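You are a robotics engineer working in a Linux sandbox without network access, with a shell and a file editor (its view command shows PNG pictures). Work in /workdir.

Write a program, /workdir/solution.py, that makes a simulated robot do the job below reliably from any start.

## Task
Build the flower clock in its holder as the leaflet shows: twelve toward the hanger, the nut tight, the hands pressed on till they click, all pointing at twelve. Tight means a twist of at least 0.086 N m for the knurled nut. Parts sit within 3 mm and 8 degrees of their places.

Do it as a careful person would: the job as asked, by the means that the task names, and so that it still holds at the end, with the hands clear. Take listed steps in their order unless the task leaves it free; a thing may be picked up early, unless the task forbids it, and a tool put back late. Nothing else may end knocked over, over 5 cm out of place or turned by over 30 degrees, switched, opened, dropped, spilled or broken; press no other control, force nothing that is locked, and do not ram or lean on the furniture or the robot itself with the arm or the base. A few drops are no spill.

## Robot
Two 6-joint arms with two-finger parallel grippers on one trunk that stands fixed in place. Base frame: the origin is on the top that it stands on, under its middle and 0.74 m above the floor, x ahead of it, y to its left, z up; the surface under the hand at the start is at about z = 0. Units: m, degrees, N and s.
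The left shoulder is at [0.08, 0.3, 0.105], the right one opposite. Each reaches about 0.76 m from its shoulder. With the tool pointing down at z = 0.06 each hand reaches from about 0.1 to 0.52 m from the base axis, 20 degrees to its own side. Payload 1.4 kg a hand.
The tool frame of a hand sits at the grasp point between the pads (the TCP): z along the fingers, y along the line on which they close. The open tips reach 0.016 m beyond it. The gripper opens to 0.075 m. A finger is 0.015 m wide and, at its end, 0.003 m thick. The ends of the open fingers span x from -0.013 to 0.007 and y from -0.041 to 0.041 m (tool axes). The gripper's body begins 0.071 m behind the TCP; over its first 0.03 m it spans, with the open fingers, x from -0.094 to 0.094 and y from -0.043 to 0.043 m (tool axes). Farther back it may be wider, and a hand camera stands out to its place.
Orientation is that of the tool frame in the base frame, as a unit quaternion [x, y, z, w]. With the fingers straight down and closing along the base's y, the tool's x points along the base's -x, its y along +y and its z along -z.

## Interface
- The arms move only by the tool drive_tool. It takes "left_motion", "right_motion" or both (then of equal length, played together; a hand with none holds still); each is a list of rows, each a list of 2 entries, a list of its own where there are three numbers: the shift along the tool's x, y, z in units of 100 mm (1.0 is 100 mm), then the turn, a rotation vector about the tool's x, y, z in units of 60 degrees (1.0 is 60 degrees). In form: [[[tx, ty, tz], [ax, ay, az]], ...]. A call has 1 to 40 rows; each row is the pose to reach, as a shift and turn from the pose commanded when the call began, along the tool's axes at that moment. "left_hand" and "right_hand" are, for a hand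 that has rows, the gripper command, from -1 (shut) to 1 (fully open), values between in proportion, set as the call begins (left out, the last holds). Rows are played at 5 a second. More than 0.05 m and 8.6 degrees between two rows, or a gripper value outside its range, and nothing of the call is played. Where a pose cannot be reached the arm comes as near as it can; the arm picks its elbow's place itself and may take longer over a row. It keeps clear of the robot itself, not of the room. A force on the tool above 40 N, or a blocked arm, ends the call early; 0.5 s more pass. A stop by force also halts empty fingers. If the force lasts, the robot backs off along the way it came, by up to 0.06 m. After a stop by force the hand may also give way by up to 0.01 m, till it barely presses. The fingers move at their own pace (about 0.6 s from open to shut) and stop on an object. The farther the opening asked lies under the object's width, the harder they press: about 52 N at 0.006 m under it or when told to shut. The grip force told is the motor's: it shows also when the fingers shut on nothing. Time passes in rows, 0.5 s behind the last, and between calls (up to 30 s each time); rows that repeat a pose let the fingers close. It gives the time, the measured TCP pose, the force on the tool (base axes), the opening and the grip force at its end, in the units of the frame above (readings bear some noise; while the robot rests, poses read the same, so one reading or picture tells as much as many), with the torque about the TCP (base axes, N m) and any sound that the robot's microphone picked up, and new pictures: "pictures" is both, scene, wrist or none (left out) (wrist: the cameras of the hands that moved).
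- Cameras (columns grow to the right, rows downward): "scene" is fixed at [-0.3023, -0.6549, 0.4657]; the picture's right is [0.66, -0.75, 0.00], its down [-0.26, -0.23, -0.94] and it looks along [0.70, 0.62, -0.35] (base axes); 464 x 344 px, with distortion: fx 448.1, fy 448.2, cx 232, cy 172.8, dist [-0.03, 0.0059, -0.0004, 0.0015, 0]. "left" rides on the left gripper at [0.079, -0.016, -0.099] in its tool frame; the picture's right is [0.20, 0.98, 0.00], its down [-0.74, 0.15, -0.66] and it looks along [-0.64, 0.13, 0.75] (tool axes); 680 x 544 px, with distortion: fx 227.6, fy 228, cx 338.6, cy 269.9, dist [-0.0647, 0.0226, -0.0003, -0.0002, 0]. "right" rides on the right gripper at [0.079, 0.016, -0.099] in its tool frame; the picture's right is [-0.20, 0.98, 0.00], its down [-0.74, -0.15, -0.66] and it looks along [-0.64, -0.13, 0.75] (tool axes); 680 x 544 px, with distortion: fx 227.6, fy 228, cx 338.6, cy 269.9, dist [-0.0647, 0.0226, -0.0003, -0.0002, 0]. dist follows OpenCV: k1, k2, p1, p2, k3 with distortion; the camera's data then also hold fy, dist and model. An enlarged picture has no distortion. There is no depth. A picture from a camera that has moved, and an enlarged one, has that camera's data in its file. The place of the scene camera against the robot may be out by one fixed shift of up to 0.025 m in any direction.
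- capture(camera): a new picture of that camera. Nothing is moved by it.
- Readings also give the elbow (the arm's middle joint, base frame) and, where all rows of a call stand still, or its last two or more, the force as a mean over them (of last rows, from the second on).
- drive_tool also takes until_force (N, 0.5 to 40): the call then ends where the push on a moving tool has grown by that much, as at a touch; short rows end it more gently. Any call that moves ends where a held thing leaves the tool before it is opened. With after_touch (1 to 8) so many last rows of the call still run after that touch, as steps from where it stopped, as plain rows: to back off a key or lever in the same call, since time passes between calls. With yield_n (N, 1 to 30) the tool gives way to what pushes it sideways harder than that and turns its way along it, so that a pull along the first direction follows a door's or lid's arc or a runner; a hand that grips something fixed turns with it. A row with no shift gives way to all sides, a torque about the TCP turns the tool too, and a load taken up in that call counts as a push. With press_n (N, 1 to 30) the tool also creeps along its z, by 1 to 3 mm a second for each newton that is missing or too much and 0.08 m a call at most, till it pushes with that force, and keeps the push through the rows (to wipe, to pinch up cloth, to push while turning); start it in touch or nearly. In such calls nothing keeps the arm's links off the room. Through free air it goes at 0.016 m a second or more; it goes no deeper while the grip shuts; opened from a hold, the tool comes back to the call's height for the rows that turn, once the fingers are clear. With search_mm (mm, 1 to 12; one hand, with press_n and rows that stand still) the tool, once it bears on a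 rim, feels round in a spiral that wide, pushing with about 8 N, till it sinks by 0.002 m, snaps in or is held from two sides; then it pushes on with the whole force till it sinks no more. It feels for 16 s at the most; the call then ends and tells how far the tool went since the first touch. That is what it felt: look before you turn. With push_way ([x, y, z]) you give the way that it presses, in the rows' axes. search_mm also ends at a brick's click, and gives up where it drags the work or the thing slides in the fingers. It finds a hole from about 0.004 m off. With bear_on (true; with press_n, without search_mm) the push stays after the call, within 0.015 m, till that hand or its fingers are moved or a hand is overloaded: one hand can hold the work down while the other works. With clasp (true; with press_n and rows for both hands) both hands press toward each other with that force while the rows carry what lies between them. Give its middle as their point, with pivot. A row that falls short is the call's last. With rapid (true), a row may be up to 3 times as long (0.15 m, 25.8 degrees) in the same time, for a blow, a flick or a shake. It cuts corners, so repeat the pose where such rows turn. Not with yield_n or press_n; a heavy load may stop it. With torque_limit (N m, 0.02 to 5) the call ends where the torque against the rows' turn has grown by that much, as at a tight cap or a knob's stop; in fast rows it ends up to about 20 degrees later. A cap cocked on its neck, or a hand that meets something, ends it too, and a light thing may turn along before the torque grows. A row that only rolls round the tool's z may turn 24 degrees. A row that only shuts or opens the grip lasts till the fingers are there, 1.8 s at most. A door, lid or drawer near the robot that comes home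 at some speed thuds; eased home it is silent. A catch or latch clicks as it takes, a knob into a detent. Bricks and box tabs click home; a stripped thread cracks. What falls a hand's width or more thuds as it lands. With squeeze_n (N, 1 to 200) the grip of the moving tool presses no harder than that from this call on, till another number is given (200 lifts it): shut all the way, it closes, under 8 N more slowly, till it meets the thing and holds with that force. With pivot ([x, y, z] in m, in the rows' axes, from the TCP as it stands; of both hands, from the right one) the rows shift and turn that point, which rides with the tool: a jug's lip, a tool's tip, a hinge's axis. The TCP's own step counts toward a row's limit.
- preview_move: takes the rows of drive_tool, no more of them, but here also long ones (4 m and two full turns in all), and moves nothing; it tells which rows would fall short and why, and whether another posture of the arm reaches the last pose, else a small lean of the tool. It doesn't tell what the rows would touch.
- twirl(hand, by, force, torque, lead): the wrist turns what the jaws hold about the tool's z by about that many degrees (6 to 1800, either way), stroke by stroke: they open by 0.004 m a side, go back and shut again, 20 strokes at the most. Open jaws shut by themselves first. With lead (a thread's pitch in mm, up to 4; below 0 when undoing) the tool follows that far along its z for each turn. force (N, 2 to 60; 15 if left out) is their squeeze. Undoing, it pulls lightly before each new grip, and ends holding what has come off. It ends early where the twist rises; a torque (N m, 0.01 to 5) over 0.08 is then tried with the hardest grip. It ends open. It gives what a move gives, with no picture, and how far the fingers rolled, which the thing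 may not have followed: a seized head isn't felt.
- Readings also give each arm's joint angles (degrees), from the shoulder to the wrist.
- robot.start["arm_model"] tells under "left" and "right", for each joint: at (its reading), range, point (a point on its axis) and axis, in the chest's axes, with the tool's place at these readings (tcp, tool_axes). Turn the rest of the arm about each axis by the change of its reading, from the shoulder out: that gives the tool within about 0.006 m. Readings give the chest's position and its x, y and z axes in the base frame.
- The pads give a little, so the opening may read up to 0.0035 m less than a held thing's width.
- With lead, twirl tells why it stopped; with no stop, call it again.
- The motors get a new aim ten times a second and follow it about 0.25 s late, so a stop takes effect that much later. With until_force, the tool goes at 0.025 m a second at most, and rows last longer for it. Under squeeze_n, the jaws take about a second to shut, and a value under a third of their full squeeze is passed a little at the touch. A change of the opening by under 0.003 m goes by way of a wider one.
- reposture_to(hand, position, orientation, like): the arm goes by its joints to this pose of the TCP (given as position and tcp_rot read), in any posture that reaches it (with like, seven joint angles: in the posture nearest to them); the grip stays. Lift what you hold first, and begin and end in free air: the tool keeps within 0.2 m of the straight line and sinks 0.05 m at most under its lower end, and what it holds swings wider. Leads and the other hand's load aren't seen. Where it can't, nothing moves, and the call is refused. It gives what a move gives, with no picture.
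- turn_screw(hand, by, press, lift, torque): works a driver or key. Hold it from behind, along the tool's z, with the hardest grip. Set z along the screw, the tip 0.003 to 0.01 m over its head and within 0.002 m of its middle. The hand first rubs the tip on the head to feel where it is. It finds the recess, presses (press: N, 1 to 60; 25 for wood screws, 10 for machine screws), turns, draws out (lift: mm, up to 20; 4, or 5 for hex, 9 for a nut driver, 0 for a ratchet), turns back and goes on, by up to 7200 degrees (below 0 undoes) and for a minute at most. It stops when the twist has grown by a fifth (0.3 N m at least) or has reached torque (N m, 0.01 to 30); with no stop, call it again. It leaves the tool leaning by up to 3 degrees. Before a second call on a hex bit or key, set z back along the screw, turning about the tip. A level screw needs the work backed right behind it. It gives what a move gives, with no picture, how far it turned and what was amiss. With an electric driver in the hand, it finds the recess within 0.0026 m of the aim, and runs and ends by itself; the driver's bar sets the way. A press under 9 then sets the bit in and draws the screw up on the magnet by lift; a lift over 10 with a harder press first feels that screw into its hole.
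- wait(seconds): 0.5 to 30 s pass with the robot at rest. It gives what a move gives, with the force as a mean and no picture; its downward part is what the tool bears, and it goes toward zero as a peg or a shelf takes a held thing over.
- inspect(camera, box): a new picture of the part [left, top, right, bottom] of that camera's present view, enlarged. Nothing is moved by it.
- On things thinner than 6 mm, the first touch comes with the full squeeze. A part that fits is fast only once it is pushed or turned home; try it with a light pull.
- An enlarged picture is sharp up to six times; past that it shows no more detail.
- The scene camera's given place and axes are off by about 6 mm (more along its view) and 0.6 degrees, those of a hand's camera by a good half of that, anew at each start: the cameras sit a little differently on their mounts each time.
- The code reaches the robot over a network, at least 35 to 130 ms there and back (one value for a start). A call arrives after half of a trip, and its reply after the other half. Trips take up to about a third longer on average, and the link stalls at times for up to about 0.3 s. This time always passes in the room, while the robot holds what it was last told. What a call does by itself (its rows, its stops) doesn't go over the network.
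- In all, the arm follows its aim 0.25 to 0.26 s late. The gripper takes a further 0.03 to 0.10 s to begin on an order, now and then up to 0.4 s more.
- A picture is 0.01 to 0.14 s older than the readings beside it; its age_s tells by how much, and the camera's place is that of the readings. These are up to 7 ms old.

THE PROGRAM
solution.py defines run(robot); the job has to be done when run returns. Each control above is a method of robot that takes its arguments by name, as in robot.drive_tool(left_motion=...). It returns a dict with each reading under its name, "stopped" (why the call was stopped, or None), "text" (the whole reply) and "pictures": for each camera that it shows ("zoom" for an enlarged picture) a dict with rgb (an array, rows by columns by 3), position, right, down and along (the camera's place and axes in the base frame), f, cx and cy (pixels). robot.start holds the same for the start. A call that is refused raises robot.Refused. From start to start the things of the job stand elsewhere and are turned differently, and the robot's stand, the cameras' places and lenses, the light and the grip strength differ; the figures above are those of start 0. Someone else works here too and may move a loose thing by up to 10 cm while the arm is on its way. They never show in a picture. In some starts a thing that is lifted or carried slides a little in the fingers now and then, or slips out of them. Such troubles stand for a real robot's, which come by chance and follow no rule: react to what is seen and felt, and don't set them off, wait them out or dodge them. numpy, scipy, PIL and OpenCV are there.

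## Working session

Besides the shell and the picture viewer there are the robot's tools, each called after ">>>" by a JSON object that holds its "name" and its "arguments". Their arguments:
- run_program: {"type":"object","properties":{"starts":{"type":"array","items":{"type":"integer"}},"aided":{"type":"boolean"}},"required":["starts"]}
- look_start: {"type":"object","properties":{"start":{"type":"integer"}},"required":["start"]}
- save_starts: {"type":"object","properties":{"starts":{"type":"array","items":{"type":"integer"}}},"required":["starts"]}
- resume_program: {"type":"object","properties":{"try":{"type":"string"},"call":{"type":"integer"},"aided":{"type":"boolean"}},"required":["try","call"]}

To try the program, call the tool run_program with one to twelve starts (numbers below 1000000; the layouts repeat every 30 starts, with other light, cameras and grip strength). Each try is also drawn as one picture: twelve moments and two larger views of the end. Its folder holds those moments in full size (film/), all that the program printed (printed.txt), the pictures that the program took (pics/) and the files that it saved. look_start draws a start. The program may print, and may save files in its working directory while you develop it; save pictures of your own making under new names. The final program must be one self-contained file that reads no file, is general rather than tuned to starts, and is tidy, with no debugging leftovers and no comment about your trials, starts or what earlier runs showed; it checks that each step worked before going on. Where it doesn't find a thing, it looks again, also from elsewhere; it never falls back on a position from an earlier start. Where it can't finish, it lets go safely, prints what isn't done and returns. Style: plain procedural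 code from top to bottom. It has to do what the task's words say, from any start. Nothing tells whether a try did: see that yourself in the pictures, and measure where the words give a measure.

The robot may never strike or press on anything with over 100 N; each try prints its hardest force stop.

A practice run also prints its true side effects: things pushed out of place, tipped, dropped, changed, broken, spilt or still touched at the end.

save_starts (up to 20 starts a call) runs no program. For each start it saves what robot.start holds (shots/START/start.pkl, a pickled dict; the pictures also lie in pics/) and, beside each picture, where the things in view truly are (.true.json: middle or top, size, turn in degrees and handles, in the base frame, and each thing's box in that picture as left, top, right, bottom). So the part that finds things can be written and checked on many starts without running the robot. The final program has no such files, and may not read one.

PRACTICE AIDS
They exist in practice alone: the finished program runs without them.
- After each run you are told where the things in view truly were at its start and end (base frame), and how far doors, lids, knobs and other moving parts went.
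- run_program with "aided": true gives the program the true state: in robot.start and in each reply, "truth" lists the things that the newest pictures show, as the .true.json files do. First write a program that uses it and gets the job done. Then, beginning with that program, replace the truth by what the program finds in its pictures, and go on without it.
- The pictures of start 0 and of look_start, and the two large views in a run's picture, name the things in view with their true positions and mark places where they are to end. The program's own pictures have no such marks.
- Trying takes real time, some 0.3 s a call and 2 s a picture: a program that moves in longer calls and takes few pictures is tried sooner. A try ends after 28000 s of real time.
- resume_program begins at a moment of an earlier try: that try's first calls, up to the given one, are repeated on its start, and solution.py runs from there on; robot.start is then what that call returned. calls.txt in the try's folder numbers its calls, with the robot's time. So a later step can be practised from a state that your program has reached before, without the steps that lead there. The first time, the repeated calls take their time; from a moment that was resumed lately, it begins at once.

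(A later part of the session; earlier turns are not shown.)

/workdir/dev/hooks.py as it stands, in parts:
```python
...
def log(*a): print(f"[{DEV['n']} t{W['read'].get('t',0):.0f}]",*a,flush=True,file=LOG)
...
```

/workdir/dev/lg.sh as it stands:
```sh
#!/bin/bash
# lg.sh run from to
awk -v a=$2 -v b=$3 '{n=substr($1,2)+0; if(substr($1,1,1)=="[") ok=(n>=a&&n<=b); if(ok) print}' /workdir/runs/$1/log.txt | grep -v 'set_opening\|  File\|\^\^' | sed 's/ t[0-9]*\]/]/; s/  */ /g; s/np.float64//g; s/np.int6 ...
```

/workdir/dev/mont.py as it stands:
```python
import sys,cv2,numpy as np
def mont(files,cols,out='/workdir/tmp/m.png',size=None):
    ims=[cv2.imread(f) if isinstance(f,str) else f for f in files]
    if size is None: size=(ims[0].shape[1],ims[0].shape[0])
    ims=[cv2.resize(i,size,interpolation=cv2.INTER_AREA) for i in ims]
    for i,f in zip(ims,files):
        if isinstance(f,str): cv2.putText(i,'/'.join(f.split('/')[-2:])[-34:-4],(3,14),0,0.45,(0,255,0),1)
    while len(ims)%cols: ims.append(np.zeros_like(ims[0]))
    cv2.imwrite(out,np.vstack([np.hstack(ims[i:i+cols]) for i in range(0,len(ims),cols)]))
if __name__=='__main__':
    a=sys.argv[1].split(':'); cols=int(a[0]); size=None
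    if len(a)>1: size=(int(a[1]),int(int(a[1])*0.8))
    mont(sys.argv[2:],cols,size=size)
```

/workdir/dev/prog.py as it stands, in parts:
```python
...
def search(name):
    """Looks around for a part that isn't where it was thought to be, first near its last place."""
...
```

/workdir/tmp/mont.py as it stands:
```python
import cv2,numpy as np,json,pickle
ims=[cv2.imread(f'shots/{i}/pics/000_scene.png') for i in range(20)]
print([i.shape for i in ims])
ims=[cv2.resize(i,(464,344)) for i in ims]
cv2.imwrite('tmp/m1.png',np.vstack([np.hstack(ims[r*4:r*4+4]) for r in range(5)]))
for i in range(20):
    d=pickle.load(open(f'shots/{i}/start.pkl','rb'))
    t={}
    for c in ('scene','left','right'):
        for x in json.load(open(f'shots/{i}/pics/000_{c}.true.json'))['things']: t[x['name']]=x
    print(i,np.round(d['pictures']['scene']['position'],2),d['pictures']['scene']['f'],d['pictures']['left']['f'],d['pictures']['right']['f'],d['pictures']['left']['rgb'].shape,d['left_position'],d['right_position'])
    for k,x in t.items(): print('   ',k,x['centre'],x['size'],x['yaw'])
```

```bash
cd /workdir; for r in 019_start63 019_start71 019_start74 019_start75 018_start60 018_start61 018_start64 018_start66 018_start70; do echo -n "$r: "; awk '/CHECKPOINT tight/{f=1} f&&/ wiggle /{w++} f&&/ lift /{l++} f&&/ sink /{s++} f&&/STEP/{printf "%s w%d l%d s%d; ",$1,w,l,s; w=l=s=0}' runs/$r/log.txt; echo; done; dev/lg.sh 019_start71 481 560 170 | tail -42
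```

```text
019_start63: [568 w0 l2 s3; [631 w0 l2 s3; [665 w0 l1 s0; 
019_start71: [544 w0 l2 s2; [614 w0 l2 s4; [683 w0 l2 s4; 
019_start74: [546 w0 l2 s2; [603 w0 l2 s3; [798 w0 l6 s11; 
019_start75: [627 w0 l2 s3; [693 w0 l2 s2; [770 w2 l2 s4; 
018_start60: [513 w0 l2 s4; [560 w0 l2 s4; [691 w0 l5 s15; 
018_start61: [574 w0 l2 s3; [625 w0 l2 s4; [668 w0 l2 s2; 
018_start64: [544 w0 l2 s2; [595 w0 l2 s4; [642 w0 l2 s2; 
018_start66: [566 w0 l2 s5; [618 w0 l2 s4; [654 w0 l2 s2; 
018_start70: [526 w0 l2 s4; [580 w0 l2 s5; [639 w1 l2 s6; 
[503] lift R -> hour xyz[ -69.5 -270.49 38.35] yaw-1.9 tilt0.5 inhand[ 3.53 -0. 18.35] spin-1 w11.0
[506] travel R -> hour xyz[ -1.29 2. 108.65] yaw-0.7 tilt2.8 inhand[ 3.53 -0. 18.35] spin-1 w11.0
[509] watch L -> True hour xyz[ -0.8 1.99 108.88] yaw-0.8 tilt3.0 inhand[ 3.53 -0. 18.35] spin-1 w11.0
[511] pic 510 r x1.0 H+93 M+61 dB+69 hB+77 dial+77
[511] pic 511 r x4.5 nut+89 M+83 hour+94
[511] study_shaft R hour hand -> True hour xyz[ 0.54 4.1 109.3 ] yaw-0.7 tilt3.1 inhand[ 3.6 0. 18.37] spin-1 w11.0
[513] pic 512 l x1.0 H+77 M-39 dB+100 dial+79
[513] pic 513 l x5.4 nut+82 M+83 hour+96
[513] study_shaft L hour hand -> True hour xyz[ 0.73 4.04 109.17] yaw-0.5 tilt2.8 inhand[ 3.46 -0.07 18.6 ] spin-1 w11.0
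[519] trim R -> True miss[ 0.09 0.12 -2.28] hour xyz[ -0.06 -0.13 106.89] yaw-0.5 tilt2.0 inhand[ 3.46 -0.07 18.6 ] spin-1 w11.0
[523] sink R -> True dz-2.6 lag[-0.11 1.18 -0.4 0.07 -0.12 -0.18] hour xyz[-0.97 -1.08 86.93] yaw-0.6 tilt0.9 inhand[ 3.46 -0.07 18.6 ] spin-1 w11.0
[525] pic 524 r x1.0 H+96 M+80 dB+80 hB+75 dial+72
[525] pic 525 r x4.4 nut+84 M+87 hour+91
[525] study_shaft R hour hand -> True hour xyz[-1.31 -0.55 87.11] yaw-0.5 tilt0.9 inhand[ 3.41 -0.09 18.6 ] spin-1 w11.0
[527] pic 526 l x1.0 H-44 dB+100 dial+73
[527] pic 527 l x5.6 nut+79 hour+82/82/82/83
[527] study_shaft L hour hand -> True hour xyz[-1.35 -0.58 87.14] yaw-0.5 tilt1.1 inhand[ 3.4 -0.12 18.62] spin-0 w11.0
[532] trim R -> False miss[-0.43 -1.09 0.22] hour xyz[-0.41 -1.02 87.35] yaw-0.5 tilt1.2 inhand[ 3.4 -0.12 18.62] spin-0 w11.0
[539] CALL drive_tool ['heard: snap']
[539] sink R -> True dz-1.8 lag[ 0.07 1.33 0.18 0.11 0. -0.09] hour xyz[ 0.59 -0.71 80.23] yaw-0.7 tilt1.7 inhand[ 3.4 -0.12 18.62] spin-0 w11.0
[542] move R -> miss[-0.82 -0.7 3.5 ] rot[-0.51 -0.35 0.23] 
[542] lift R -> 
[544] pic 543 r x1.0 H+96 M-43 dB+78 hB+74 dial+73 hour+97
[544] pic 544 r x4.7 M-21 hour+99
[544] study R hour hand -> True 
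[544] let_go R hour hand -> xyz[ 0.02 0.11 80.13] yaw-0.9 tilt0.2 
[544] TRUTH hour hand: c[368. 90. 82.] z[0.08, 0.085] yaw-91.0 tilt0 
[544] STEP hour hand xyz[ 0.02 0.11 80.13] yaw-0.9 tilt0.2 'heard: snap'
[544] TRUTH hour hand: c[368. 90. 82.] z[0.08, 0.085] yaw-91.0 tilt0 
[544] choose_top_grip minute hand -> R lean30 yaw0 
[547] travel L -> 
[553] travel R -> 
[555] pic 554 r x1.0 H-39 hB+98 dial-0 minu+97
[555] pic 555 r x4.2 minu+97
[555] study R minute hand -> True 
[556] move R -> miss[-0.71 -0.99 -1.87] rot[ 0.41 0.48 -0.26] 
[558] pic 557 r x1.0 H-13 hB+93 dial-0 minu+97
[558] pic 558 r x4.0 minu+99
[558] study R minute hand -> True 
[559] move R -> miss[-0.35 0.74 -2.61] rot[ 0.03 0.65 -0.22] 
[560] pic 560 r x3.9 minu+95
[560] study R minute hand -> True 
```

```bash
cd /workdir; grep -n 'def see(' -A52 src/c_vision.py
```

```text
249:def see(picture, name, least=0.5, shifted=False):
250-    """Looks for a thing where it is expected or, if it may have shifted, around there; tells whether it was found.
251-
252-    A pointer is taken to have turned only where more of it shows that way.
253-    """
254-    guesses = [(0, 0)] + [(0.35, 0), (1, 0)] * shifted
255-    guesses += [(0.35, s * turn) for turn in range(7, 50, 7) for s in (1, -1)] * (shifted and name in POINTER)
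256-    before, best, most = belief(), (-np.inf, 0, None, None), 0
257-    for looseness, turn in guesses:
258-        go_back_to(before)
259-        if turn:
260-            displace(name, pose(R=rz(turn)))
261-        if looseness:
262-            doubt(name, looseness * leeway(name))
263-        found, lesson = sighting(picture, name)
264-        most = most if turn else max(most, found.sum())
265-        evidence = found.sum() - 0.7 * (~found).sum() - 4 * (turn != 0)
266-        if evidence > best[0] + 0.13 * len(found) and (not turn or found.sum() > most + 5):
267-            best = evidence, found.mean(), lesson, belief()
268-        if best[1] > 0.85:
269-            break
270-    _, share, lesson, after = best
271-    go_back_to(after if share >= least else before)
272-    if share >= least:
273-        learn(*lesson)
274-    return share >= least
275-
276-
277-def read_dial(picture):
278-    """Turns the dial, as it is known, to where its marks show; tells whether the yellow twelve was among them."""
279-    angles = np.arange(360)
280-    points = apply(thing_pose(DIAL), np.stack([ring_points(r, HEIGHT[DIAL], 360) for r in np.linspace(0.046, 0.054, 7)]))
281-    pixels = project(picture, apply(inv(camera_pose(picture["hand"])), points))
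282-    showing = (in_frame(picture, pixels) & ~hidden(picture["hand"], points.reshape(-1, 3), DIAL).reshape(7, -1)).all(0)
283-    if showing.sum() < 90:
284-        return False
285-    colours = sample(picture["image"], pixels)
286-    light = colours.mean(-1)
287-    light = np.clip((light - np.median(light[:, showing])) / 60, 0, 1) * showing
288-    yellow = np.clip(colours[..., :2].min(-1) - 1.25 * colours[..., 2] - 15, 0, None).mean(0) * showing
289-    apart = np.abs(wrap(angles[:, None] - angles - 0.5))
290-    spots = (apart < 2) @ light[2:5].mean(0) - ((apart > 3) & (apart < 7)) @ light.mean(0)
291-    dots = sum(np.roll(spots, -30 * hour) for hour in range(12) if hour % 3)
292-    twelve = (apart < 10) @ yellow + 0.1 * np.clip(10 - apart, 0, None) @ yellow
293-    found = twelve.max() > 40
294-    near = apart[twelve.argmax()] < 14 if found else apart[0] < 40
295-    turn = wrap(np.where(near, dots, -99).argmax())
296-    if abs(turn) > 1 and (found or dots[turn] > 4):
297-        displace(DIAL, pose(R=rz(turn)))
298-        doubt(DIAL, spread(0.2, 0, 0.3, 1))
299-    return found
300-
301-
```

```bash
cd /workdir; dev/lg.sh 019_start74 625 800 175 | grep -v ' pic \|study_shaft R' | head -70
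```

```text
[625] move R -> miss[-2.14 0.07 -0.73] rot[-0.16 0.33 0.06] seco xyz[ -1.98 -366.57 38.83] yaw16.7 tilt0.2 inhand[ 2.64 -0.18 18.51] spin0 w11.2
[625] lift R -> seco xyz[ -1.98 -366.57 38.83] yaw16.7 tilt0.2 inhand[ 2.64 -0.18 18.51] spin0 w11.2
[628] travel R -> seco xyz[ -3.05 2.29 108.32] yaw0.8 tilt1.5 inhand[ 2.64 -0.18 18.51] spin0 w11.2
[631] watch L -> True seco xyz[ -3.11 1.74 108.95] yaw0.5 tilt1.4 inhand[ 2.64 -0.18 18.51] spin0 w11.2
[635] study_shaft L second hand -> True seco xyz[ -0.65 4.39 109.12] yaw3.3 tilt3.3 inhand[ 1.15 -0.24 19.77] spin3 w11.2
[640] study_shaft L second hand -> True seco xyz[ -3.01 1.22 111.76] yaw-1.3 tilt1.2 inhand[ 1.99 -0.37 19.36] spin1 w11.2
[644] find_fixture holder -> True seco xyz[-1.92 1.97 97.74] yaw-0.4 tilt0.3 inhand[ 2.05 -0.37 19.27] spin1 w11.2
[645] study_shaft L second hand -> True seco xyz[-0.42 1.51 98.36] yaw1.5 tilt1.0 inhand[ 0.81 -0.38 19.13] spin2 w11.2
[647] trim R -> True miss[-0.48 -0.01 1.44] seco xyz[-0.48 -0.02 99.81] yaw1.5 tilt1.1 inhand[ 0.81 -0.38 19.13] spin2 w11.2
[649] sink R -> True dz-1.7 lag[-0.14 0.45 0.64 -0.24 0.05 0.04] seco xyz[-0.88 1.54 96.77] yaw1.7 tilt0.9 inhand[ 0.81 -0.38 19.13] spin2 w11.2
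[653] study_shaft L second hand -> True seco xyz[-1.08 -0.27 97.12] yaw0.6 tilt0.7 inhand[ 2.25 -0.45 18.85] spin1 w11.2
[658] trim R -> False miss[0.28 0.25 0.5 ] seco xyz[ 0.29 0.26 97.62] yaw0.5 tilt0.6 inhand[ 2.25 -0.45 18.85] spin1 w11.2
[663] sink R -> True dz-0.4 lag[-0.04 0.83 0.61 -0.25 -0.16 0.07] seco xyz[ 1. 0.66 90.56] yaw0.5 tilt1.5 inhand[ 2.25 -0.45 18.85] spin1 w11.2
[665] study_shaft L second hand -> True seco xyz[ 2.75 0.13 92.74] yaw3.8 tilt1.8 inhand[ 0.31 -0.49 17.8 ] spin4 w11.2
[666] move R -> miss[-0.43 -0.46 0.19] rot[ 0.02 -0.11 0.11] seco xyz[ 2.36 -0.35 106.21] yaw3.7 tilt1.8 inhand[ 0.31 -0.49 17.8 ] spin4 w11.2
[666] lift R -> seco xyz[ 2.36 -0.35 106.21] yaw3.7 tilt1.8 inhand[ 0.31 -0.49 17.8 ] spin4 w11.2
[670] study_shaft L second hand -> True seco xyz[ 1.88 -0.6 104.61] yaw3.9 tilt2.7 inhand[ 1.39 -0.49 19.15] spin5 w11.2
[675] study_shaft L second hand -> True seco xyz[-2.94 2.92 98.42] yaw-1.9 tilt1.7 inhand[ 2.18 -0.52 19.01] spin2 w11.2
[680] study_shaft L second hand -> True seco xyz[ -0.68 -0.34 105.02] yaw0.0 tilt1.2 inhand[ 2.22 -0.53 19.02] spin1 w11.2
[680] trim R -> True miss[-0.6 -0.18 -0. ] seco xyz[ -0.68 -0.34 105.02] yaw0.0 tilt1.2 inhand[ 2.22 -0.53 19.02] spin1 w11.2
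[682] sink R -> True dz-3.8 lag[ 0.02 1.03 -0.42 0.32 0.1 0.17] seco xyz[-0.67 -0.57 94.68] yaw0.2 tilt0.1 inhand[ 2.22 -0.53 19.02] spin1 w11.2
[686] study_shaft L second hand -> True seco xyz[-0.5 -0.69 95.27] yaw0.1 tilt0.2 inhand[ 2.15 -0.55 19.14] spin1 w11.2
[691] trim R -> False miss[-1.47 -2.13 1.66] seco xyz[-1.45 -2.14 96.93] yaw0.0 tilt0.5 inhand[ 2.15 -0.55 19.14] spin1 w11.2
[701] sink R (10 calls) -> True dz0.2 lag[ 0.01 1.97 0.88 -0.25 0.05 0.03] seco xyz[-0.37 -0.7 91.24] yaw0.0 tilt1.1 inhand[ 2.15 -0.55 19.14] spin1 w11.2
[703] study_shaft L second hand -> False seco xyz[ 0.11 -0.94 91.76] yaw0.0 tilt1.0 inhand[ 2.13 -0.56 19.14] spin1 w11.2
[707] sink R -> False dz3.8 lag[-0.09 2.23 0.6 -0.07 -0.51 -0.03] seco xyz[ 1.87 -0.09 89.78] yaw-0.0 tilt1.4 inhand[ 2.13 -0.56 19.14] spin1 w11.2
[710] sink R -> False dz3.6 lag[ 0.07 2.68 -0.08 0.08 0.02 0.07] seco xyz[ 2.36 -0.39 89.59] yaw-0.0 tilt1.4 inhand[ 2.13 -0.56 19.14] spin1 w11.2
[714] sink R -> False dz3.1 lag[ 0.03 3.36 0.53 -0.35 0.02 -0.12] seco xyz[ 2.64 -0.22 89.1 ] yaw-0.2 tilt1.5 inhand[ 2.13 -0.56 19.14] spin1 w11.2
[718] sink R -> False dz3.1 lag[ 0.01 4.37 0.04 -0.01 0. 0.01] seco xyz[ 2.74 -0.22 89.1 ] yaw-0.2 tilt1.5 inhand[ 2.13 -0.56 19.14] spin1 w11.2
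[720] CALL drive_tool ['heard: pop']
[721] move R -> miss[-1.11 -1.53 6.68] rot[-0.44 -0.35 0.19] 
[721] lift R -> 
[723] study R second hand -> True 
[723] let_go R second hand -> xyz[ 0.08 0.05 90.37] yaw-0.9 tilt1.0 
[723] TRUTH second hand: c[377. 90. 93.] z[0.09, 0.096] yaw-91.0 tilt0 
[723] choose_top_grip second hand -> L lean10 yaw0 
[726] travel R -> 
[729] travel L -> 
[731] study L second hand -> True 
[732] move L -> miss[-0.58 -1.91 -1.07] rot[ 0.02 -0.14 0.61] 
[734] study L second hand -> True 
[735] move L -> miss[-0.11 -0.96 -0.81] rot[-0.17 0.04 -0.17] 
[736] study L second hand -> True 
[743] trim L -> True miss[-0.76 0.03 -0.15] 
[745] CALL drive_tool ['heard: snap']
[746] study L second hand -> True 
[747] move L -> miss[-2.32 1.41 -0.1 ] rot[-0.35 0.34 -0.08] seco xyz[ -2.78 1.03 110.98] yaw-1.8 tilt1.3 inhand[ 0.58 0.47 19.27] spin-1 w10.7
[747] lift L -> seco xyz[ -2.78 1.03 110.98] yaw-1.8 tilt1.3 inhand[ 0.58 0.47 19.27] spin-1 w10.7
[750] travel L -> seco xyz[ -2.05 0.64 102.04] yaw0.8 tilt1.1 inhand[ 0.58 0.47 19.27] spin-1 w10.7
[753] watch R -> True seco xyz[ -1.86 0.6 102.03] yaw0.9 tilt1.2 inhand[ 0.58 0.47 19.27] spin-1 w10.7
[755] study_shaft L second hand -> True seco xyz[ -1.99 1.15 101.79] yaw0.9 tilt1.1 inhand[ 0.56 0.39 19.33] spin-1 w10.7
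[760] study_shaft L second hand -> True seco xyz[ -2.11 1.29 104.22] yaw5.5 tilt3.6 inhand[ 0.83 0.4 19.16] spin-1 w10.7
[761] find_fixture holder -> True seco xyz[ -2.99 0.87 104.21] yaw5.8 tilt3.9 inhand[ 0.81 0.39 19.21] spin-1 w10.7
[764] trim L -> True miss[-0.19 -0.15 0.24] seco xyz[ -0.19 -0.16 104.51] yaw2.1 tilt0.6 inhand[-0.38 0.43 19.32] spin-5 w10.7
[768] sink L -> True dz-0.5 lag[-0.08 1.12 -0.23 0.34 0.02 0.01] seco xyz[-0.01 -0.87 98. ] yaw2.0 tilt0.4 inhand[-0.38 0.43 19.32] spin-5 w10.7
[770] study_shaft L second hand -> True seco xyz[ 0.53 -0.47 97.87] yaw5.5 tilt2.9 inhand[ 0.37 0.43 19.61] spin-1 w10.7
[773] move L -> miss[-0.86 -0.17 0.75] rot[0. 0.11 0.11] seco xyz[ -0.42 -0.62 106.74] yaw4.5 tilt2.4 inhand[ 0.41 0.46 19.45] spin-2 w10.7
[773] lift L -> seco xyz[ -0.42 -0.62 106.74] yaw4.5 tilt2.4 inhand[ 0.41 0.46 19.45] spin-2 w10.7
[775] study_shaft L second hand -> True seco xyz[ -0.22 0.16 106.39] yaw5.5 tilt3.2 inhand[ 0.48 0.46 19.53] spin-1 w10.7
[780] study_shaft L second hand -> True seco xyz[ -2.44 1.17 100.94] yaw3.8 tilt2.2 inhand[ 0.42 0.5 19.58] spin-1 w10.7
[784] trim L -> True miss[-0.56 -0.24 -2.2 ] seco xyz[-0.51 -0.27 97.61] yaw-1.0 tilt2.3 inhand[ 0.43 0.52 20.71] spin-6 w10.7
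[784] sink L -> True dz-0.9 lag[-0.06 0.03 -0.09 -0.61 0.42 -0.03] seco xyz[-0.51 -0.27 97.61] yaw-1.0 tilt2.3 inhand[ 0.43 0.52 20.71] spin-6 w10.7
[786] study_shaft L second hand -> True seco xyz[ 0.62 -0.22 98.96] yaw4.1 tilt0.2 inhand[-0.11 0.53 20.3 ] spin-1 w10.7
[788] trim L -> True miss[-0.23 -0.17 0. ] seco xyz[ -0.18 -0.2 100.31] yaw-1.5 tilt2.8 inhand[ 0.45 0.54 18.85] spin-7 w10.7
[793] sink L -> False dz5.8 lag[ 0.04 2.19 0.51 -0.16 -0.09 0.15] seco xyz[ 1.43 -0.45 96.8 ] yaw-1.6 tilt2.4 inhand[ 0.45 0.54 18.85] spin-7 w10.7
[796] move L -> miss[-0.64 0.2 -0.82] rot[-0.25 0.33 -0.1 ] 
[796] lift L -> 
[798] study L second hand -> True 
[798] let_go L second hand -> xyz[ 0.04 -0.07 90.2 ] yaw-1.3 tilt0.1 
[798] TRUTH second hand: c[378. 90. 93.] z[0.09, 0.096] yaw-91.0 tilt0 
```

```bash
cd /workdir; grep -n 'def call' -A22 src/*.py | cut -c1-170; grep -h 'CALL.*heard' runs/01[0-9]_start*/log.txt | sed 's/.*CALL //' | cut -c1-90 | sort | uniq -c | sort -rn | head -20; grep -H 'STEP.*pop' runs/01[0-9]_start*/log.txt | sed 's/runs.//; s/.log.txt//; s/xyz.*tilt//; s/heard: / /g' | cut -c1-150; sed -n '700,722p' runs/019_start74/calls.txt | tr '\n' ';'
```

```text
src/c_vision.py:4:def call(control, **arguments):
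src/c_vision.py-5-    reply = getattr(W["robot"], control)(**arguments)
src/c_vision.py-6-    if "left_position" in reply:
src/c_vision.py-7-        W["read"] = reply
src/c_vision.py-8-    W["heard"] += " ".join(line for line in reply["text"].splitlines() if line.startswith("heard"))
src/c_vision.py-9-    return reply
src/c_vision.py-10-
src/c_vision.py-11-
src/c_vision.py-12-def nominal_mount(hand):
src/c_vision.py-13-    """The hand camera in the tool's frame, as built."""
src/c_vision.py-14-    s = SIDE[hand]
src/c_vision.py-15-    along = np.array([-0.6432, 0.1328 * s, 0.7541])
src/c_vision.py-16-    along /= np.linalg.norm(along)
src/c_vision.py-17-    right = np.array([0.2025 * s, 0.9793, 0])
src/c_vision.py-18-    right -= along * (right @ along)
src/c_vision.py-19-    right /= np.linalg.norm(right)
src/c_vision.py-20-    return pose((0.079, -0.0163 * s, -0.0987), np.c_[right, np.cross(along, right), along])
src/c_vision.py-21-
src/c_vision.py-22-
src/c_vision.py-23-def camera_pose(hand):
src/c_vision.py-24-    return tool_pose(hand) @ W["mount"][hand]
src/c_vision.py-25-
src/c_vision.py-26-
     48 drive_tool ['heard: snap']
      7 drive_tool ['heard: pop']
      7 drive_tool None ['heard: snap']
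      1 drive_tool stopped in row 12 (right hand): the held thing left the tool; the commanded pos
      1 drive_tool ['heard: thud', 'stopped in row 24 (left hand): the held thing left the tool; t
      1 drive_tool None ['heard: pop']
018_start60:[691 t982] STEP second hand 0.7 ' snap pop snap'
018_start63:[698 t992] STEP hour hand 0.2 ' snap pop snap'
019_start67:[1080 t1438] STEP second hand 0.1 ' snap pop snap pop snap'
019_start74:[798 t1178] STEP second hand 0.1 ' pop snap'
700 1057.7 s drive_tool;701 1058.5 s drive_tool;702 1058.7 s inspect;703 1059.3 s inspect;704 1064.6 s drive_tool;705 1065.4 s drive_tool;706 1066.2 s drive_tool;707 1067.1 s drive_tool;708 1067.9 s drive_tool;709 1068.8 s drive_tool;710 1069.6 s drive_tool;711 1070.5 s drive_tool;712 1071.3 s drive_tool;713 1072.1 s drive_tool;714 1073.0 s drive_tool;715 1073.8 s drive_tool;716 1074.7 s drive_tool;717 1075.5 s drive_tool;718 1076.4 s drive_tool;719 1077.4 s drive_tool;720 1079.0 s drive_tool;721 1080.7 s drive_tool;722 1080.8 s capture;
```

```bash
cd /workdir; awk '$1>=690 && $1<=722 {print $1,$2,$3,"q",$10,$11,$12,$13,$14,$15,"cmd",$17,"F",$22,$23,$24}' runs/019_start74/plays.txt; rm -f tmp/m.png; python3 dev/mont.py 3:520 runs/019_start74/v0686.jpg runs/019_start74/v0702.jpg runs/019_start74/v0703.jpg runs/019_start74/v0723.jpg runs/019_start74/v0755.jpg runs/019_start74/v0757.jpg; ls runs/019_start74/v07[0-6]*.jpg | tr '\n' ' '
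```

```text
690 right 1 q 55.935 41.696 48.411 72.993 108.067 55.809 cmd 41.793 F -2.6 -5.6 -4.1
691 right 1 q 55.893 41.765 48.256 73.181 108.136 55.89 cmd 41.696 F -1.7 -4.3 -2.2
692 right 3 q 55.959 41.757 48.55 72.897 108.139 55.839 cmd 43.356 F 0.6 -0.2 2.1
693 right 1 q 56.003 42.326 48.18 73.298 108.103 55.867 cmd 43.757 F -2.6 -4.2 0.6
694 right 1 q 55.948 42.332 48.194 73.281 108.103 55.929 cmd 43.907 F -2.8 -5.0 0.3
695 right 1 q 56.017 42.355 48.223 73.231 108.107 55.881 cmd 44.057 F -4.2 -7.4 -1.6
696 right 1 q 56.048 42.657 47.759 73.499 108.18 55.918 cmd 44.207 F -4.1 -8.6 -1.0
697 right 1 q 55.993 42.661 47.776 73.461 108.165 55.862 cmd 44.357 F -4.4 -6.1 0.9
698 right 1 q 56.007 42.619 47.839 73.349 108.104 55.871 cmd 44.507 F 0.3 1.0 4.3
699 right 1 q 55.973 42.938 47.391 73.563 108.159 55.842 cmd 44.657 F -5.6 -8.3 -0.6
700 right 1 q 55.953 42.871 47.496 73.441 108.105 55.934 cmd 44.807 F -0.1 -0.8 3.7
701 right 1 q 55.882 42.982 47.376 73.428 108.085 55.862 cmd 44.957 F 1.7 3.7 8.0
704 right 1 q 55.926 43.695 46.559 73.681 108.493 55.874 cmd 45.147 F -1.8 -3.5 1.8
705 right 1 q 56.009 43.404 47.141 73.232 108.526 55.808 cmd 45.484 F -4.0 -7.4 0.7
706 right 1 q 55.953 43.669 46.649 73.625 108.5 55.901 cmd 45.571 F -3.4 -5.3 1.9
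707 right 1 q 55.967 43.605 46.778 73.496 108.595 55.891 cmd 45.836 F 1.4 3.1 7.1
708 right 1 q 55.899 43.534 46.951 73.373 108.576 55.822 cmd 46.155 F -4.5 -7.7 1.8
709 right 1 q 55.94 43.594 46.846 73.431 108.588 55.863 cmd 46.21 F -3.8 -5.3 2.8
710 right 1 q 55.896 43.587 46.858 73.411 108.576 55.819 cmd 46.27 F -3.2 -3.9 4.6
711 right 1 q 55.899 43.897 46.357 73.768 108.55 55.853 cmd 46.573 F -5.6 -8.4 1.4
712 right 1 q 55.878 43.922 46.361 73.753 108.56 55.95 cmd 46.851 F -3.5 -5.8 4.7
713 right 1 q 55.868 43.942 46.325 73.764 108.557 55.94 cmd 47.113 F -3.1 -3.8 6.3
714 right 1 q 55.868 43.942 46.325 73.764 108.557 55.94 cmd 47.297 F -1.9 -2.8 6.5
715 right 1 q 55.868 43.942 46.325 73.764 108.557 55.94 cmd 47.559 F -2.1 -3.1 5.8
716 right 1 q 55.868 43.942 46.325 73.764 108.557 55.94 cmd 47.821 F -3.1 -2.6 6.2
717 right 1 q 55.858 43.962 46.29 73.776 108.555 55.93 cmd 48.083 F -2.4 -3.8 5.7
718 right 1 q 55.858 43.962 46.29 73.776 108.555 55.93 cmd 48.336 F -3.3 -3.5 6.4
719 right 2 q 55.862 43.956 45.877 74.109 108.631 55.791 cmd 43.962 F 1.6 1.7 0.7
720 right 4 q 55.886 43.768 46.147 73.939 108.573 55.808 cmd 43.962 F 3.3 5.0 2.2
721 right 5 q 55.818 45.428 36.735 81.08 108.601 55.755 cmd 47.836 F -5.0 -8.1 -4.9
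runs/019_start74/v0702.jpg runs/019_start74/v0703.jpg runs/019_start74/v0722.jpg runs/019_start74/v0723.jpg runs/019_start74/v0730.jpg runs/019_start74/v0731.jpg runs/019_start74/v0733.jpg runs/019_start74/v0734.jpg runs/019_start74/v0736.jpg runs/019_start74/v0746.jpg runs/019_start74/v0754.jpg runs/019_start74/v0755.jpg runs/019_start74/v0756.jpg runs/019_start74/v0757.jpg runs/019_start74/v0759.jpg runs/019_start74/v0760.jpg runs/019_start74/v0761.jpg runs/019_start74/v0762.jpg runs/019_start74/v0769.jpg 
```

```bash
cd /workdir; for p in "018_start60" "019_start67"; do for n in $(grep 'heard: pop' runs/$p/log.txt | grep CALL | sed 's/\[//; s/ .*//'); do echo "--- $p pop at $n"; dev/lg.sh $p $((n-16)) $((n+4)) 150 | grep -v ' pic '; done; done 2>&1 | cut -c1-150
```

```text
--- 018_start60 pop at 638
[622] study_shaft R second hand -> True seco xyz[-0. 0.38 96.69] yaw0.1 tilt1.2 inhand[-1.08 -0.13 17.47] spin0 w11.1
[623] trim R -> True miss[0.22 0.04 0.34] seco xyz[ 0.25 0.06 97.03] yaw0.1 tilt1.1 inhand[-1.08 -0.13 17.47] spin0 w11.1
[625] sink R -> True dz0.0 lag[-0.02 0.96 -0.2 0.15 -0.01 -0.06] seco xyz[ 0.05 0.02 91.05] yaw0.1 tilt0.9 inhand[-1.08 -0.13 17.47] spin0 w11.1
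[626] study_shaft R second hand -> True seco xyz[ 0.03 0.03 91.06] yaw0.2 tilt1.2 inhand[-1.06 -0.14 17.42] spin0 w11.1
[628] sink R -> False dz4.6 lag[-0.07 1.8 -0.1 0.1 -0.01 -0.07] seco xyz[-0.25 0.41 90.55] yaw0.2 tilt1.2 inhand[-1.06 -0.14 17.42] spin0 w11.1
[629] sink R -> False dz4.5 lag[-0.02 2.19 0.03 0. -0. -0.02] seco xyz[-0.25 0.61 90.45] yaw0.2 tilt1.2 inhand[-1.06 -0.14 17.42] spin0 w11.1
[632] sink R -> False dz3.8 lag[ 0.06 2.8 0.42 -0.37 0.19 0.15] seco xyz[-0.35 0.61 89.84] yaw0.3 tilt1.1 inhand[-1.06 -0.14 17.42] spin0 w11.1
[635] CALL drive_tool ['heard: snap']
[636] sink R -> False dz2.6 lag[-0.01 3.66 0.43 -0.39 -0.09 -0.14] seco xyz[-0.19 0.52 88.65] yaw0.2 tilt1.3 inhand[-1.06 -0.14 17.42] spin0 w11.1
[638] CALL drive_tool ['heard: pop']
[639] move R -> miss[-0.62 -0.09 -0.17] rot[-0.11 -0.11 0.01] 
[639] lift R -> 
[641] study R second hand -> True 
[641] let_go R second hand -> xyz[ 0.28 -0.02 90.9 ] yaw-4.2 tilt1.3 
[641] TRUTH second hand: c[377. -11. 94.] z[0.091, 0.097] yaw-94.0 tilt0 
[641] choose_top_grip second hand -> L lean10 yaw0 
--- 019_start67 pop at 892
[876] study_shaft R second hand -> True seco xyz[ 0.19 -0.21 91.25] yaw-1.2 tilt9.4 inhand[ 0.03 -0.17 17.44] spin2 w11.3
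[878] study_shaft L second hand -> True seco xyz[ 0.36 -0.25 91.4 ] yaw0.9 tilt2.5 inhand[-0.13 -0.2 17.3 ] spin4 w11.3
[879] trim R -> True miss[-0.19 0.22 0.6 ] seco xyz[-0.26 0.16 92.01] yaw0.9 tilt2.4 inhand[-0.13 -0.2 17.3 ] spin4 w11.3
[881] sink R -> True dz0.4 lag[-0.05 1.1 -0.28 0.26 -0.08 -0.05] seco xyz[-0.23 0.34 91.39] yaw0.9 tilt2.5 inhand[-0.13 -0.2 17.3 ] spin4 w11.3
[882] study_shaft R second hand -> True seco xyz[-0.39 0.35 91.62] yaw-2.9 tilt2.6 inhand[ 0.02 -0.19 17.06] spin1 w11.3
[883] study_shaft L second hand -> True seco xyz[-0.26 0.33 91.64] yaw-2.5 tilt2.0 inhand[-0.08 -0.21 17.06] spin1 w11.3
[885] sink R -> False dz4.9 lag[-0.04 1.58 0.11 -0.09 -0. 0.07] seco xyz[-0.48 0.49 90.87] yaw-2.4 tilt2.1 inhand[-0.08 -0.21 17.06] spin1 w11.3
[886] sink R -> False dz4.6 lag[-0.03 2.07 -0.13 0.09 -0. -0.03] seco xyz[-0.67 0.58 90.56] yaw-2.4 tilt2.1 inhand[-0.08 -0.21 17.06] spin1 w11.3
[887] CALL drive_tool ['heard: snap']
[891] sink R -> False dz3.9 lag[ 0.06 2.57 1.2 -0.92 0.08 0.06] seco xyz[-0.27 0.62 89.95] yaw-2.4 tilt2.6 inhand[-0.08 -0.21 17.06] spin1 w11.3
[892] CALL drive_tool ['heard: pop']
[894] lift R -> 
[896] study R second hand -> True 
[896] let_go R second hand -> xyz[ 0.11 -0.04 90.85] yaw-2.8 tilt1.0 
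[896] TRUTH second hand: c[376. -12. 94.] z[0.091, 0.097] yaw-93.0 tilt0 
[896] choose_top_grip second hand -> L lean10 yaw0 
--- 019_start67 pop at 970
[957] sink L -> True dz-0.4 lag[-0.02 1.74 -0.22 0.37 -0.25 0.1 ] seco xyz[ 1.23 0.09 90.56] yaw0.1 tilt0.7 inhand[-1.18 0.67 17.45] spin-1 w11.0
[958] study_shaft L second hand -> True seco xyz[ 0.77 0.04 90.45] yaw0.4 tilt0.7 inhand[-0.84 0.67 17.45] spin-1 w11.0
[959] study_shaft R second hand -> True seco xyz[ 0.72 0.05 90.51] yaw0.3 tilt0.8 inhand[-0.81 0.68 17.39] spin-1 w11.0
[961] sink L -> False dz3.8 lag[ 0.06 1.94 -0.01 -0.07 0. -0.06] seco xyz[ 0.79 0.58 89.83] yaw0.5 tilt0.9 inhand[-0.81 0.68 17.39] spin-1 w11.0
[963] sink L -> False dz3.5 lag[-0.02 2.29 0.25 -0.21 0. 0.09] seco xyz[ 0.67 0.51 89.55] yaw0.4 tilt1.1 inhand[-0.81 0.68 17.39] spin-1 w11.0
[966] CALL drive_tool ['heard: snap']
[968] sink L -> False dz2.9 lag[-0.11 2.85 0.77 -0.6 -0.1 0.01] seco xyz[ 0.53 0.01 88.9 ] yaw0.3 tilt1.5 inhand[-0.81 0.68 17.39] spin-1 w11.1
[970] CALL drive_tool ['heard: pop']
[971] move L -> miss[-0.33 1.33 -0.32] rot[-0.11 0.1 -0.11] 
[971] lift L -> 
[973] study L second hand -> True 
[973] let_go L second hand -> xyz[ 0.08 -0.04 91.59] yaw0.9 tilt0.3 
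[973] TRUTH second hand: c[377. -10. 94.] z[0.091, 0.097] yaw-89.0 tilt0 
[973] choose_top_grip second hand -> R lean10 yaw0 
```

```bash
cd /workdir; cat > dev/snaps.py <<'E'
import sys,re,glob
for pat in sys.argv[1:]:
  for d in sorted(glob.glob(f'/workdir/runs/{pat}')):
    L=open(d+'/log.txt').read().splitlines(); out=[]; lean=''
    for i,l in enumerate(L):
        m=re.search(r'choose_top_grip (\w+) hand.*-> (\w)\w+ lean(-?\d+)',l)
        if m: lean=m[2]+m[3]
        if 'CALL' in l and 'snap' in l:
            nx=next((x for x in L[i+1:i+3] if ' sink ' in x),None)
            if not nx: out.append('(other)'); continue
            m=re.search(r'lag\[ *(\S+) +(\S+).*?\] (\w+) xyz\[ *(\S+) +(\S+) +(\S+?) *\] yaw(\S+) tilt(\S+) inhand\[ *(\S+) +(\S+) +(\S+?) *\]',nx)
            if m: out.append(f"{m[3][0]} {lean} lag{float(m[2]):.1f} t{m[8]} in{float(m[9]):.1f},{float(m[11]):.1f}")
        if 'CALL' in l and 'pop' in l: out.append('POP')
    if out: print(d[-11:].replace('start',''),' | '.join(out))
E
python3 dev/snaps.py '018_*' '019_*'; grep -n 'PARTS = ' -A14 src/b_shapes.py | cut -c1-160; grep -n 'POINTER\b.*=\|POINTER_TOP =\|^SHAFT' src/b_shapes.py | cut -c1-220; sed -n '/^FINGER =/,+2p' src/b_shapes.py
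```

```text
018_60 h  lag2.2 t1.4 in-0.4,17.8 | m  lag2.0 t1.8 in0.0,18.8 | s  lag3.7 t1.3 in-1.1,17.4 | POP | s  lag1.8 t0.2 in0.7,18.6
018_61 h  lag1.9 t1.4 in0.5,18.2 | m  lag2.1 t2.2 in-0.3,18.5 | s  lag1.3 t1.3 in-0.6,18.2
018_62 h  lag1.1 t1.5 in0.3,17.6
018_63 h  lag1.9 t0.2 in1.6,18.4 | POP | h  lag1.7 t0.1 in1.2,18.0
018_64 h  lag0.8 t2.0 in-0.1,19.0 | m  lag2.0 t1.2 in-0.0,18.9 | s  lag1.1 t0.7 in0.1,18.8
018_65 h  lag1.7 t0.8 in0.6,18.2 | m  lag1.9 t0.2 in3.0,18.5 | s  lag2.3 t0.8 in3.9,15.7
018_66 h  lag2.3 t2.0 in0.5,18.4 | m  lag1.9 t2.0 in-0.1,18.4 | s  lag0.9 t0.9 in0.0,18.4
018_68 h  lag1.6 t1.2 in-1.0,18.6
018_70 h  lag1.9 t1.4 in0.1,18.8 | m  lag2.3 t2.8 in1.5,18.9 | s  lag2.3 t1.8 in-0.5,18.7
019_62 h  lag1.2 t1.2 in1.4,18.3 | m  lag2.2 t1.5 in1.6,19.8 | s  lag2.2 t0.4 in1.1,19.6 | POP | (other)
019_63 h  lag1.8 t1.3 in2.5,17.5 | m  lag1.8 t2.3 in3.0,17.6
019_65 h  lag1.8 t0.7 in0.7,18.2
019_67 h  lag2.9 t2.0 in-0.4,18.0 | m  lag2.1 t1.8 in0.2,17.8 | s  lag2.6 t2.6 in-0.1,17.1 | POP | s  lag2.9 t1.5 in-0.8,17.4 | POP | s  lag2.1 t1.0 in-0.9,21.4
019_71 h  lag1.3 t1.7 in3.4,18.6 | m  lag2.3 t2.1 in3.7,17.5 | s  lag2.3 t1.6 in3.5,19.8
019_73 h  lag1.9 t0.6 in1.3,17.8
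019_74 h  lag0.8 t1.7 in1.8,19.1 | m  lag1.9 t2.0 in1.0,19.4 | POP | (other)
019_75 h  lag1.4 t2.9 in-0.5,19.0 | m  lag0.8 t3.1 in-0.6,19.3 | s  lag1.8 t2.8 in0.3,18.7 | POP
019_76 h  lag1.5 t1.9 in0.7,17.7 | m  lag2.0 t1.4 in1.0,17.6 | s  lag1.3 t0.5 in-1.2,18.9
6:PARTS = {
7-    "steel hanger": (15.0, 1.0, 4.4, 56.0, "dial board", (-59, 75, 20)),
8-    "rubber gasket": (12.0, 2.5, 5.0, 57.0, "dial board", (70, 75, 20)),
9-    "dial spacer": (20.0, 8.0, 4.5, 59.5, None, None),
10-    "flowered dial": (60.0, 1.2, 4.3, 67.5, "dial board", (-35, -50, 63)),
11-    "brass washer": (9.3, 1.6, 4.7, 68.7, "hands board", (0, 85, 20)),
12-    "knurled nut": (9.2, 8.0, 5.0, 70.3, "hands board", (-60, 85, 20)),
13-    "hour hand": (6.05, 5.0, 0.0, 80.0, "hands board", (-45, 30, 20)),
14-    "minute hand": (6.05, 5.0, 0.0, 85.0, "hands board", (-45, -30, 20)),
15-    "second hand": (6.05, 4.8, 0.0, 90.0, "hands board", (-45, -90, 20)),
16-}
17-RADIUS, HEIGHT, HOLE, SEAT = ({name: row[k] * MM for name, row in PARTS.items()} for k in range(4))
18-HANGER, GASKET, SPACER, DIAL, WASHER, NUT = list(PARTS)[:6]
19-FIXTURES = ("holder", "movement", "dial board", "hands board")
20-# Half of a pointer's outline as (length, half width), and the height of its upper face
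21:POINTER = {
26:POINTER_TOP = 0.8 * MM
30:SHAFT = np.array([[3.9, 56, 80], [2.6, 80, 85], [1.7, 85, 90], [0.9, 90, 94]]) * MM
31:SHAFT_TIP = SHAFT[-1, 2]
FINGER = np.array([[5.26, 0, 16], [5.91, 2.74, 16.91], [6.06, 7.64, -11.33], [6.59, 21.65, -46],
                   [-5.07, 0, 16], [-17.76, 0, 2.13], [-40.59, 1.62, -23.46]]) * MM
TIP = 16 * MM
```

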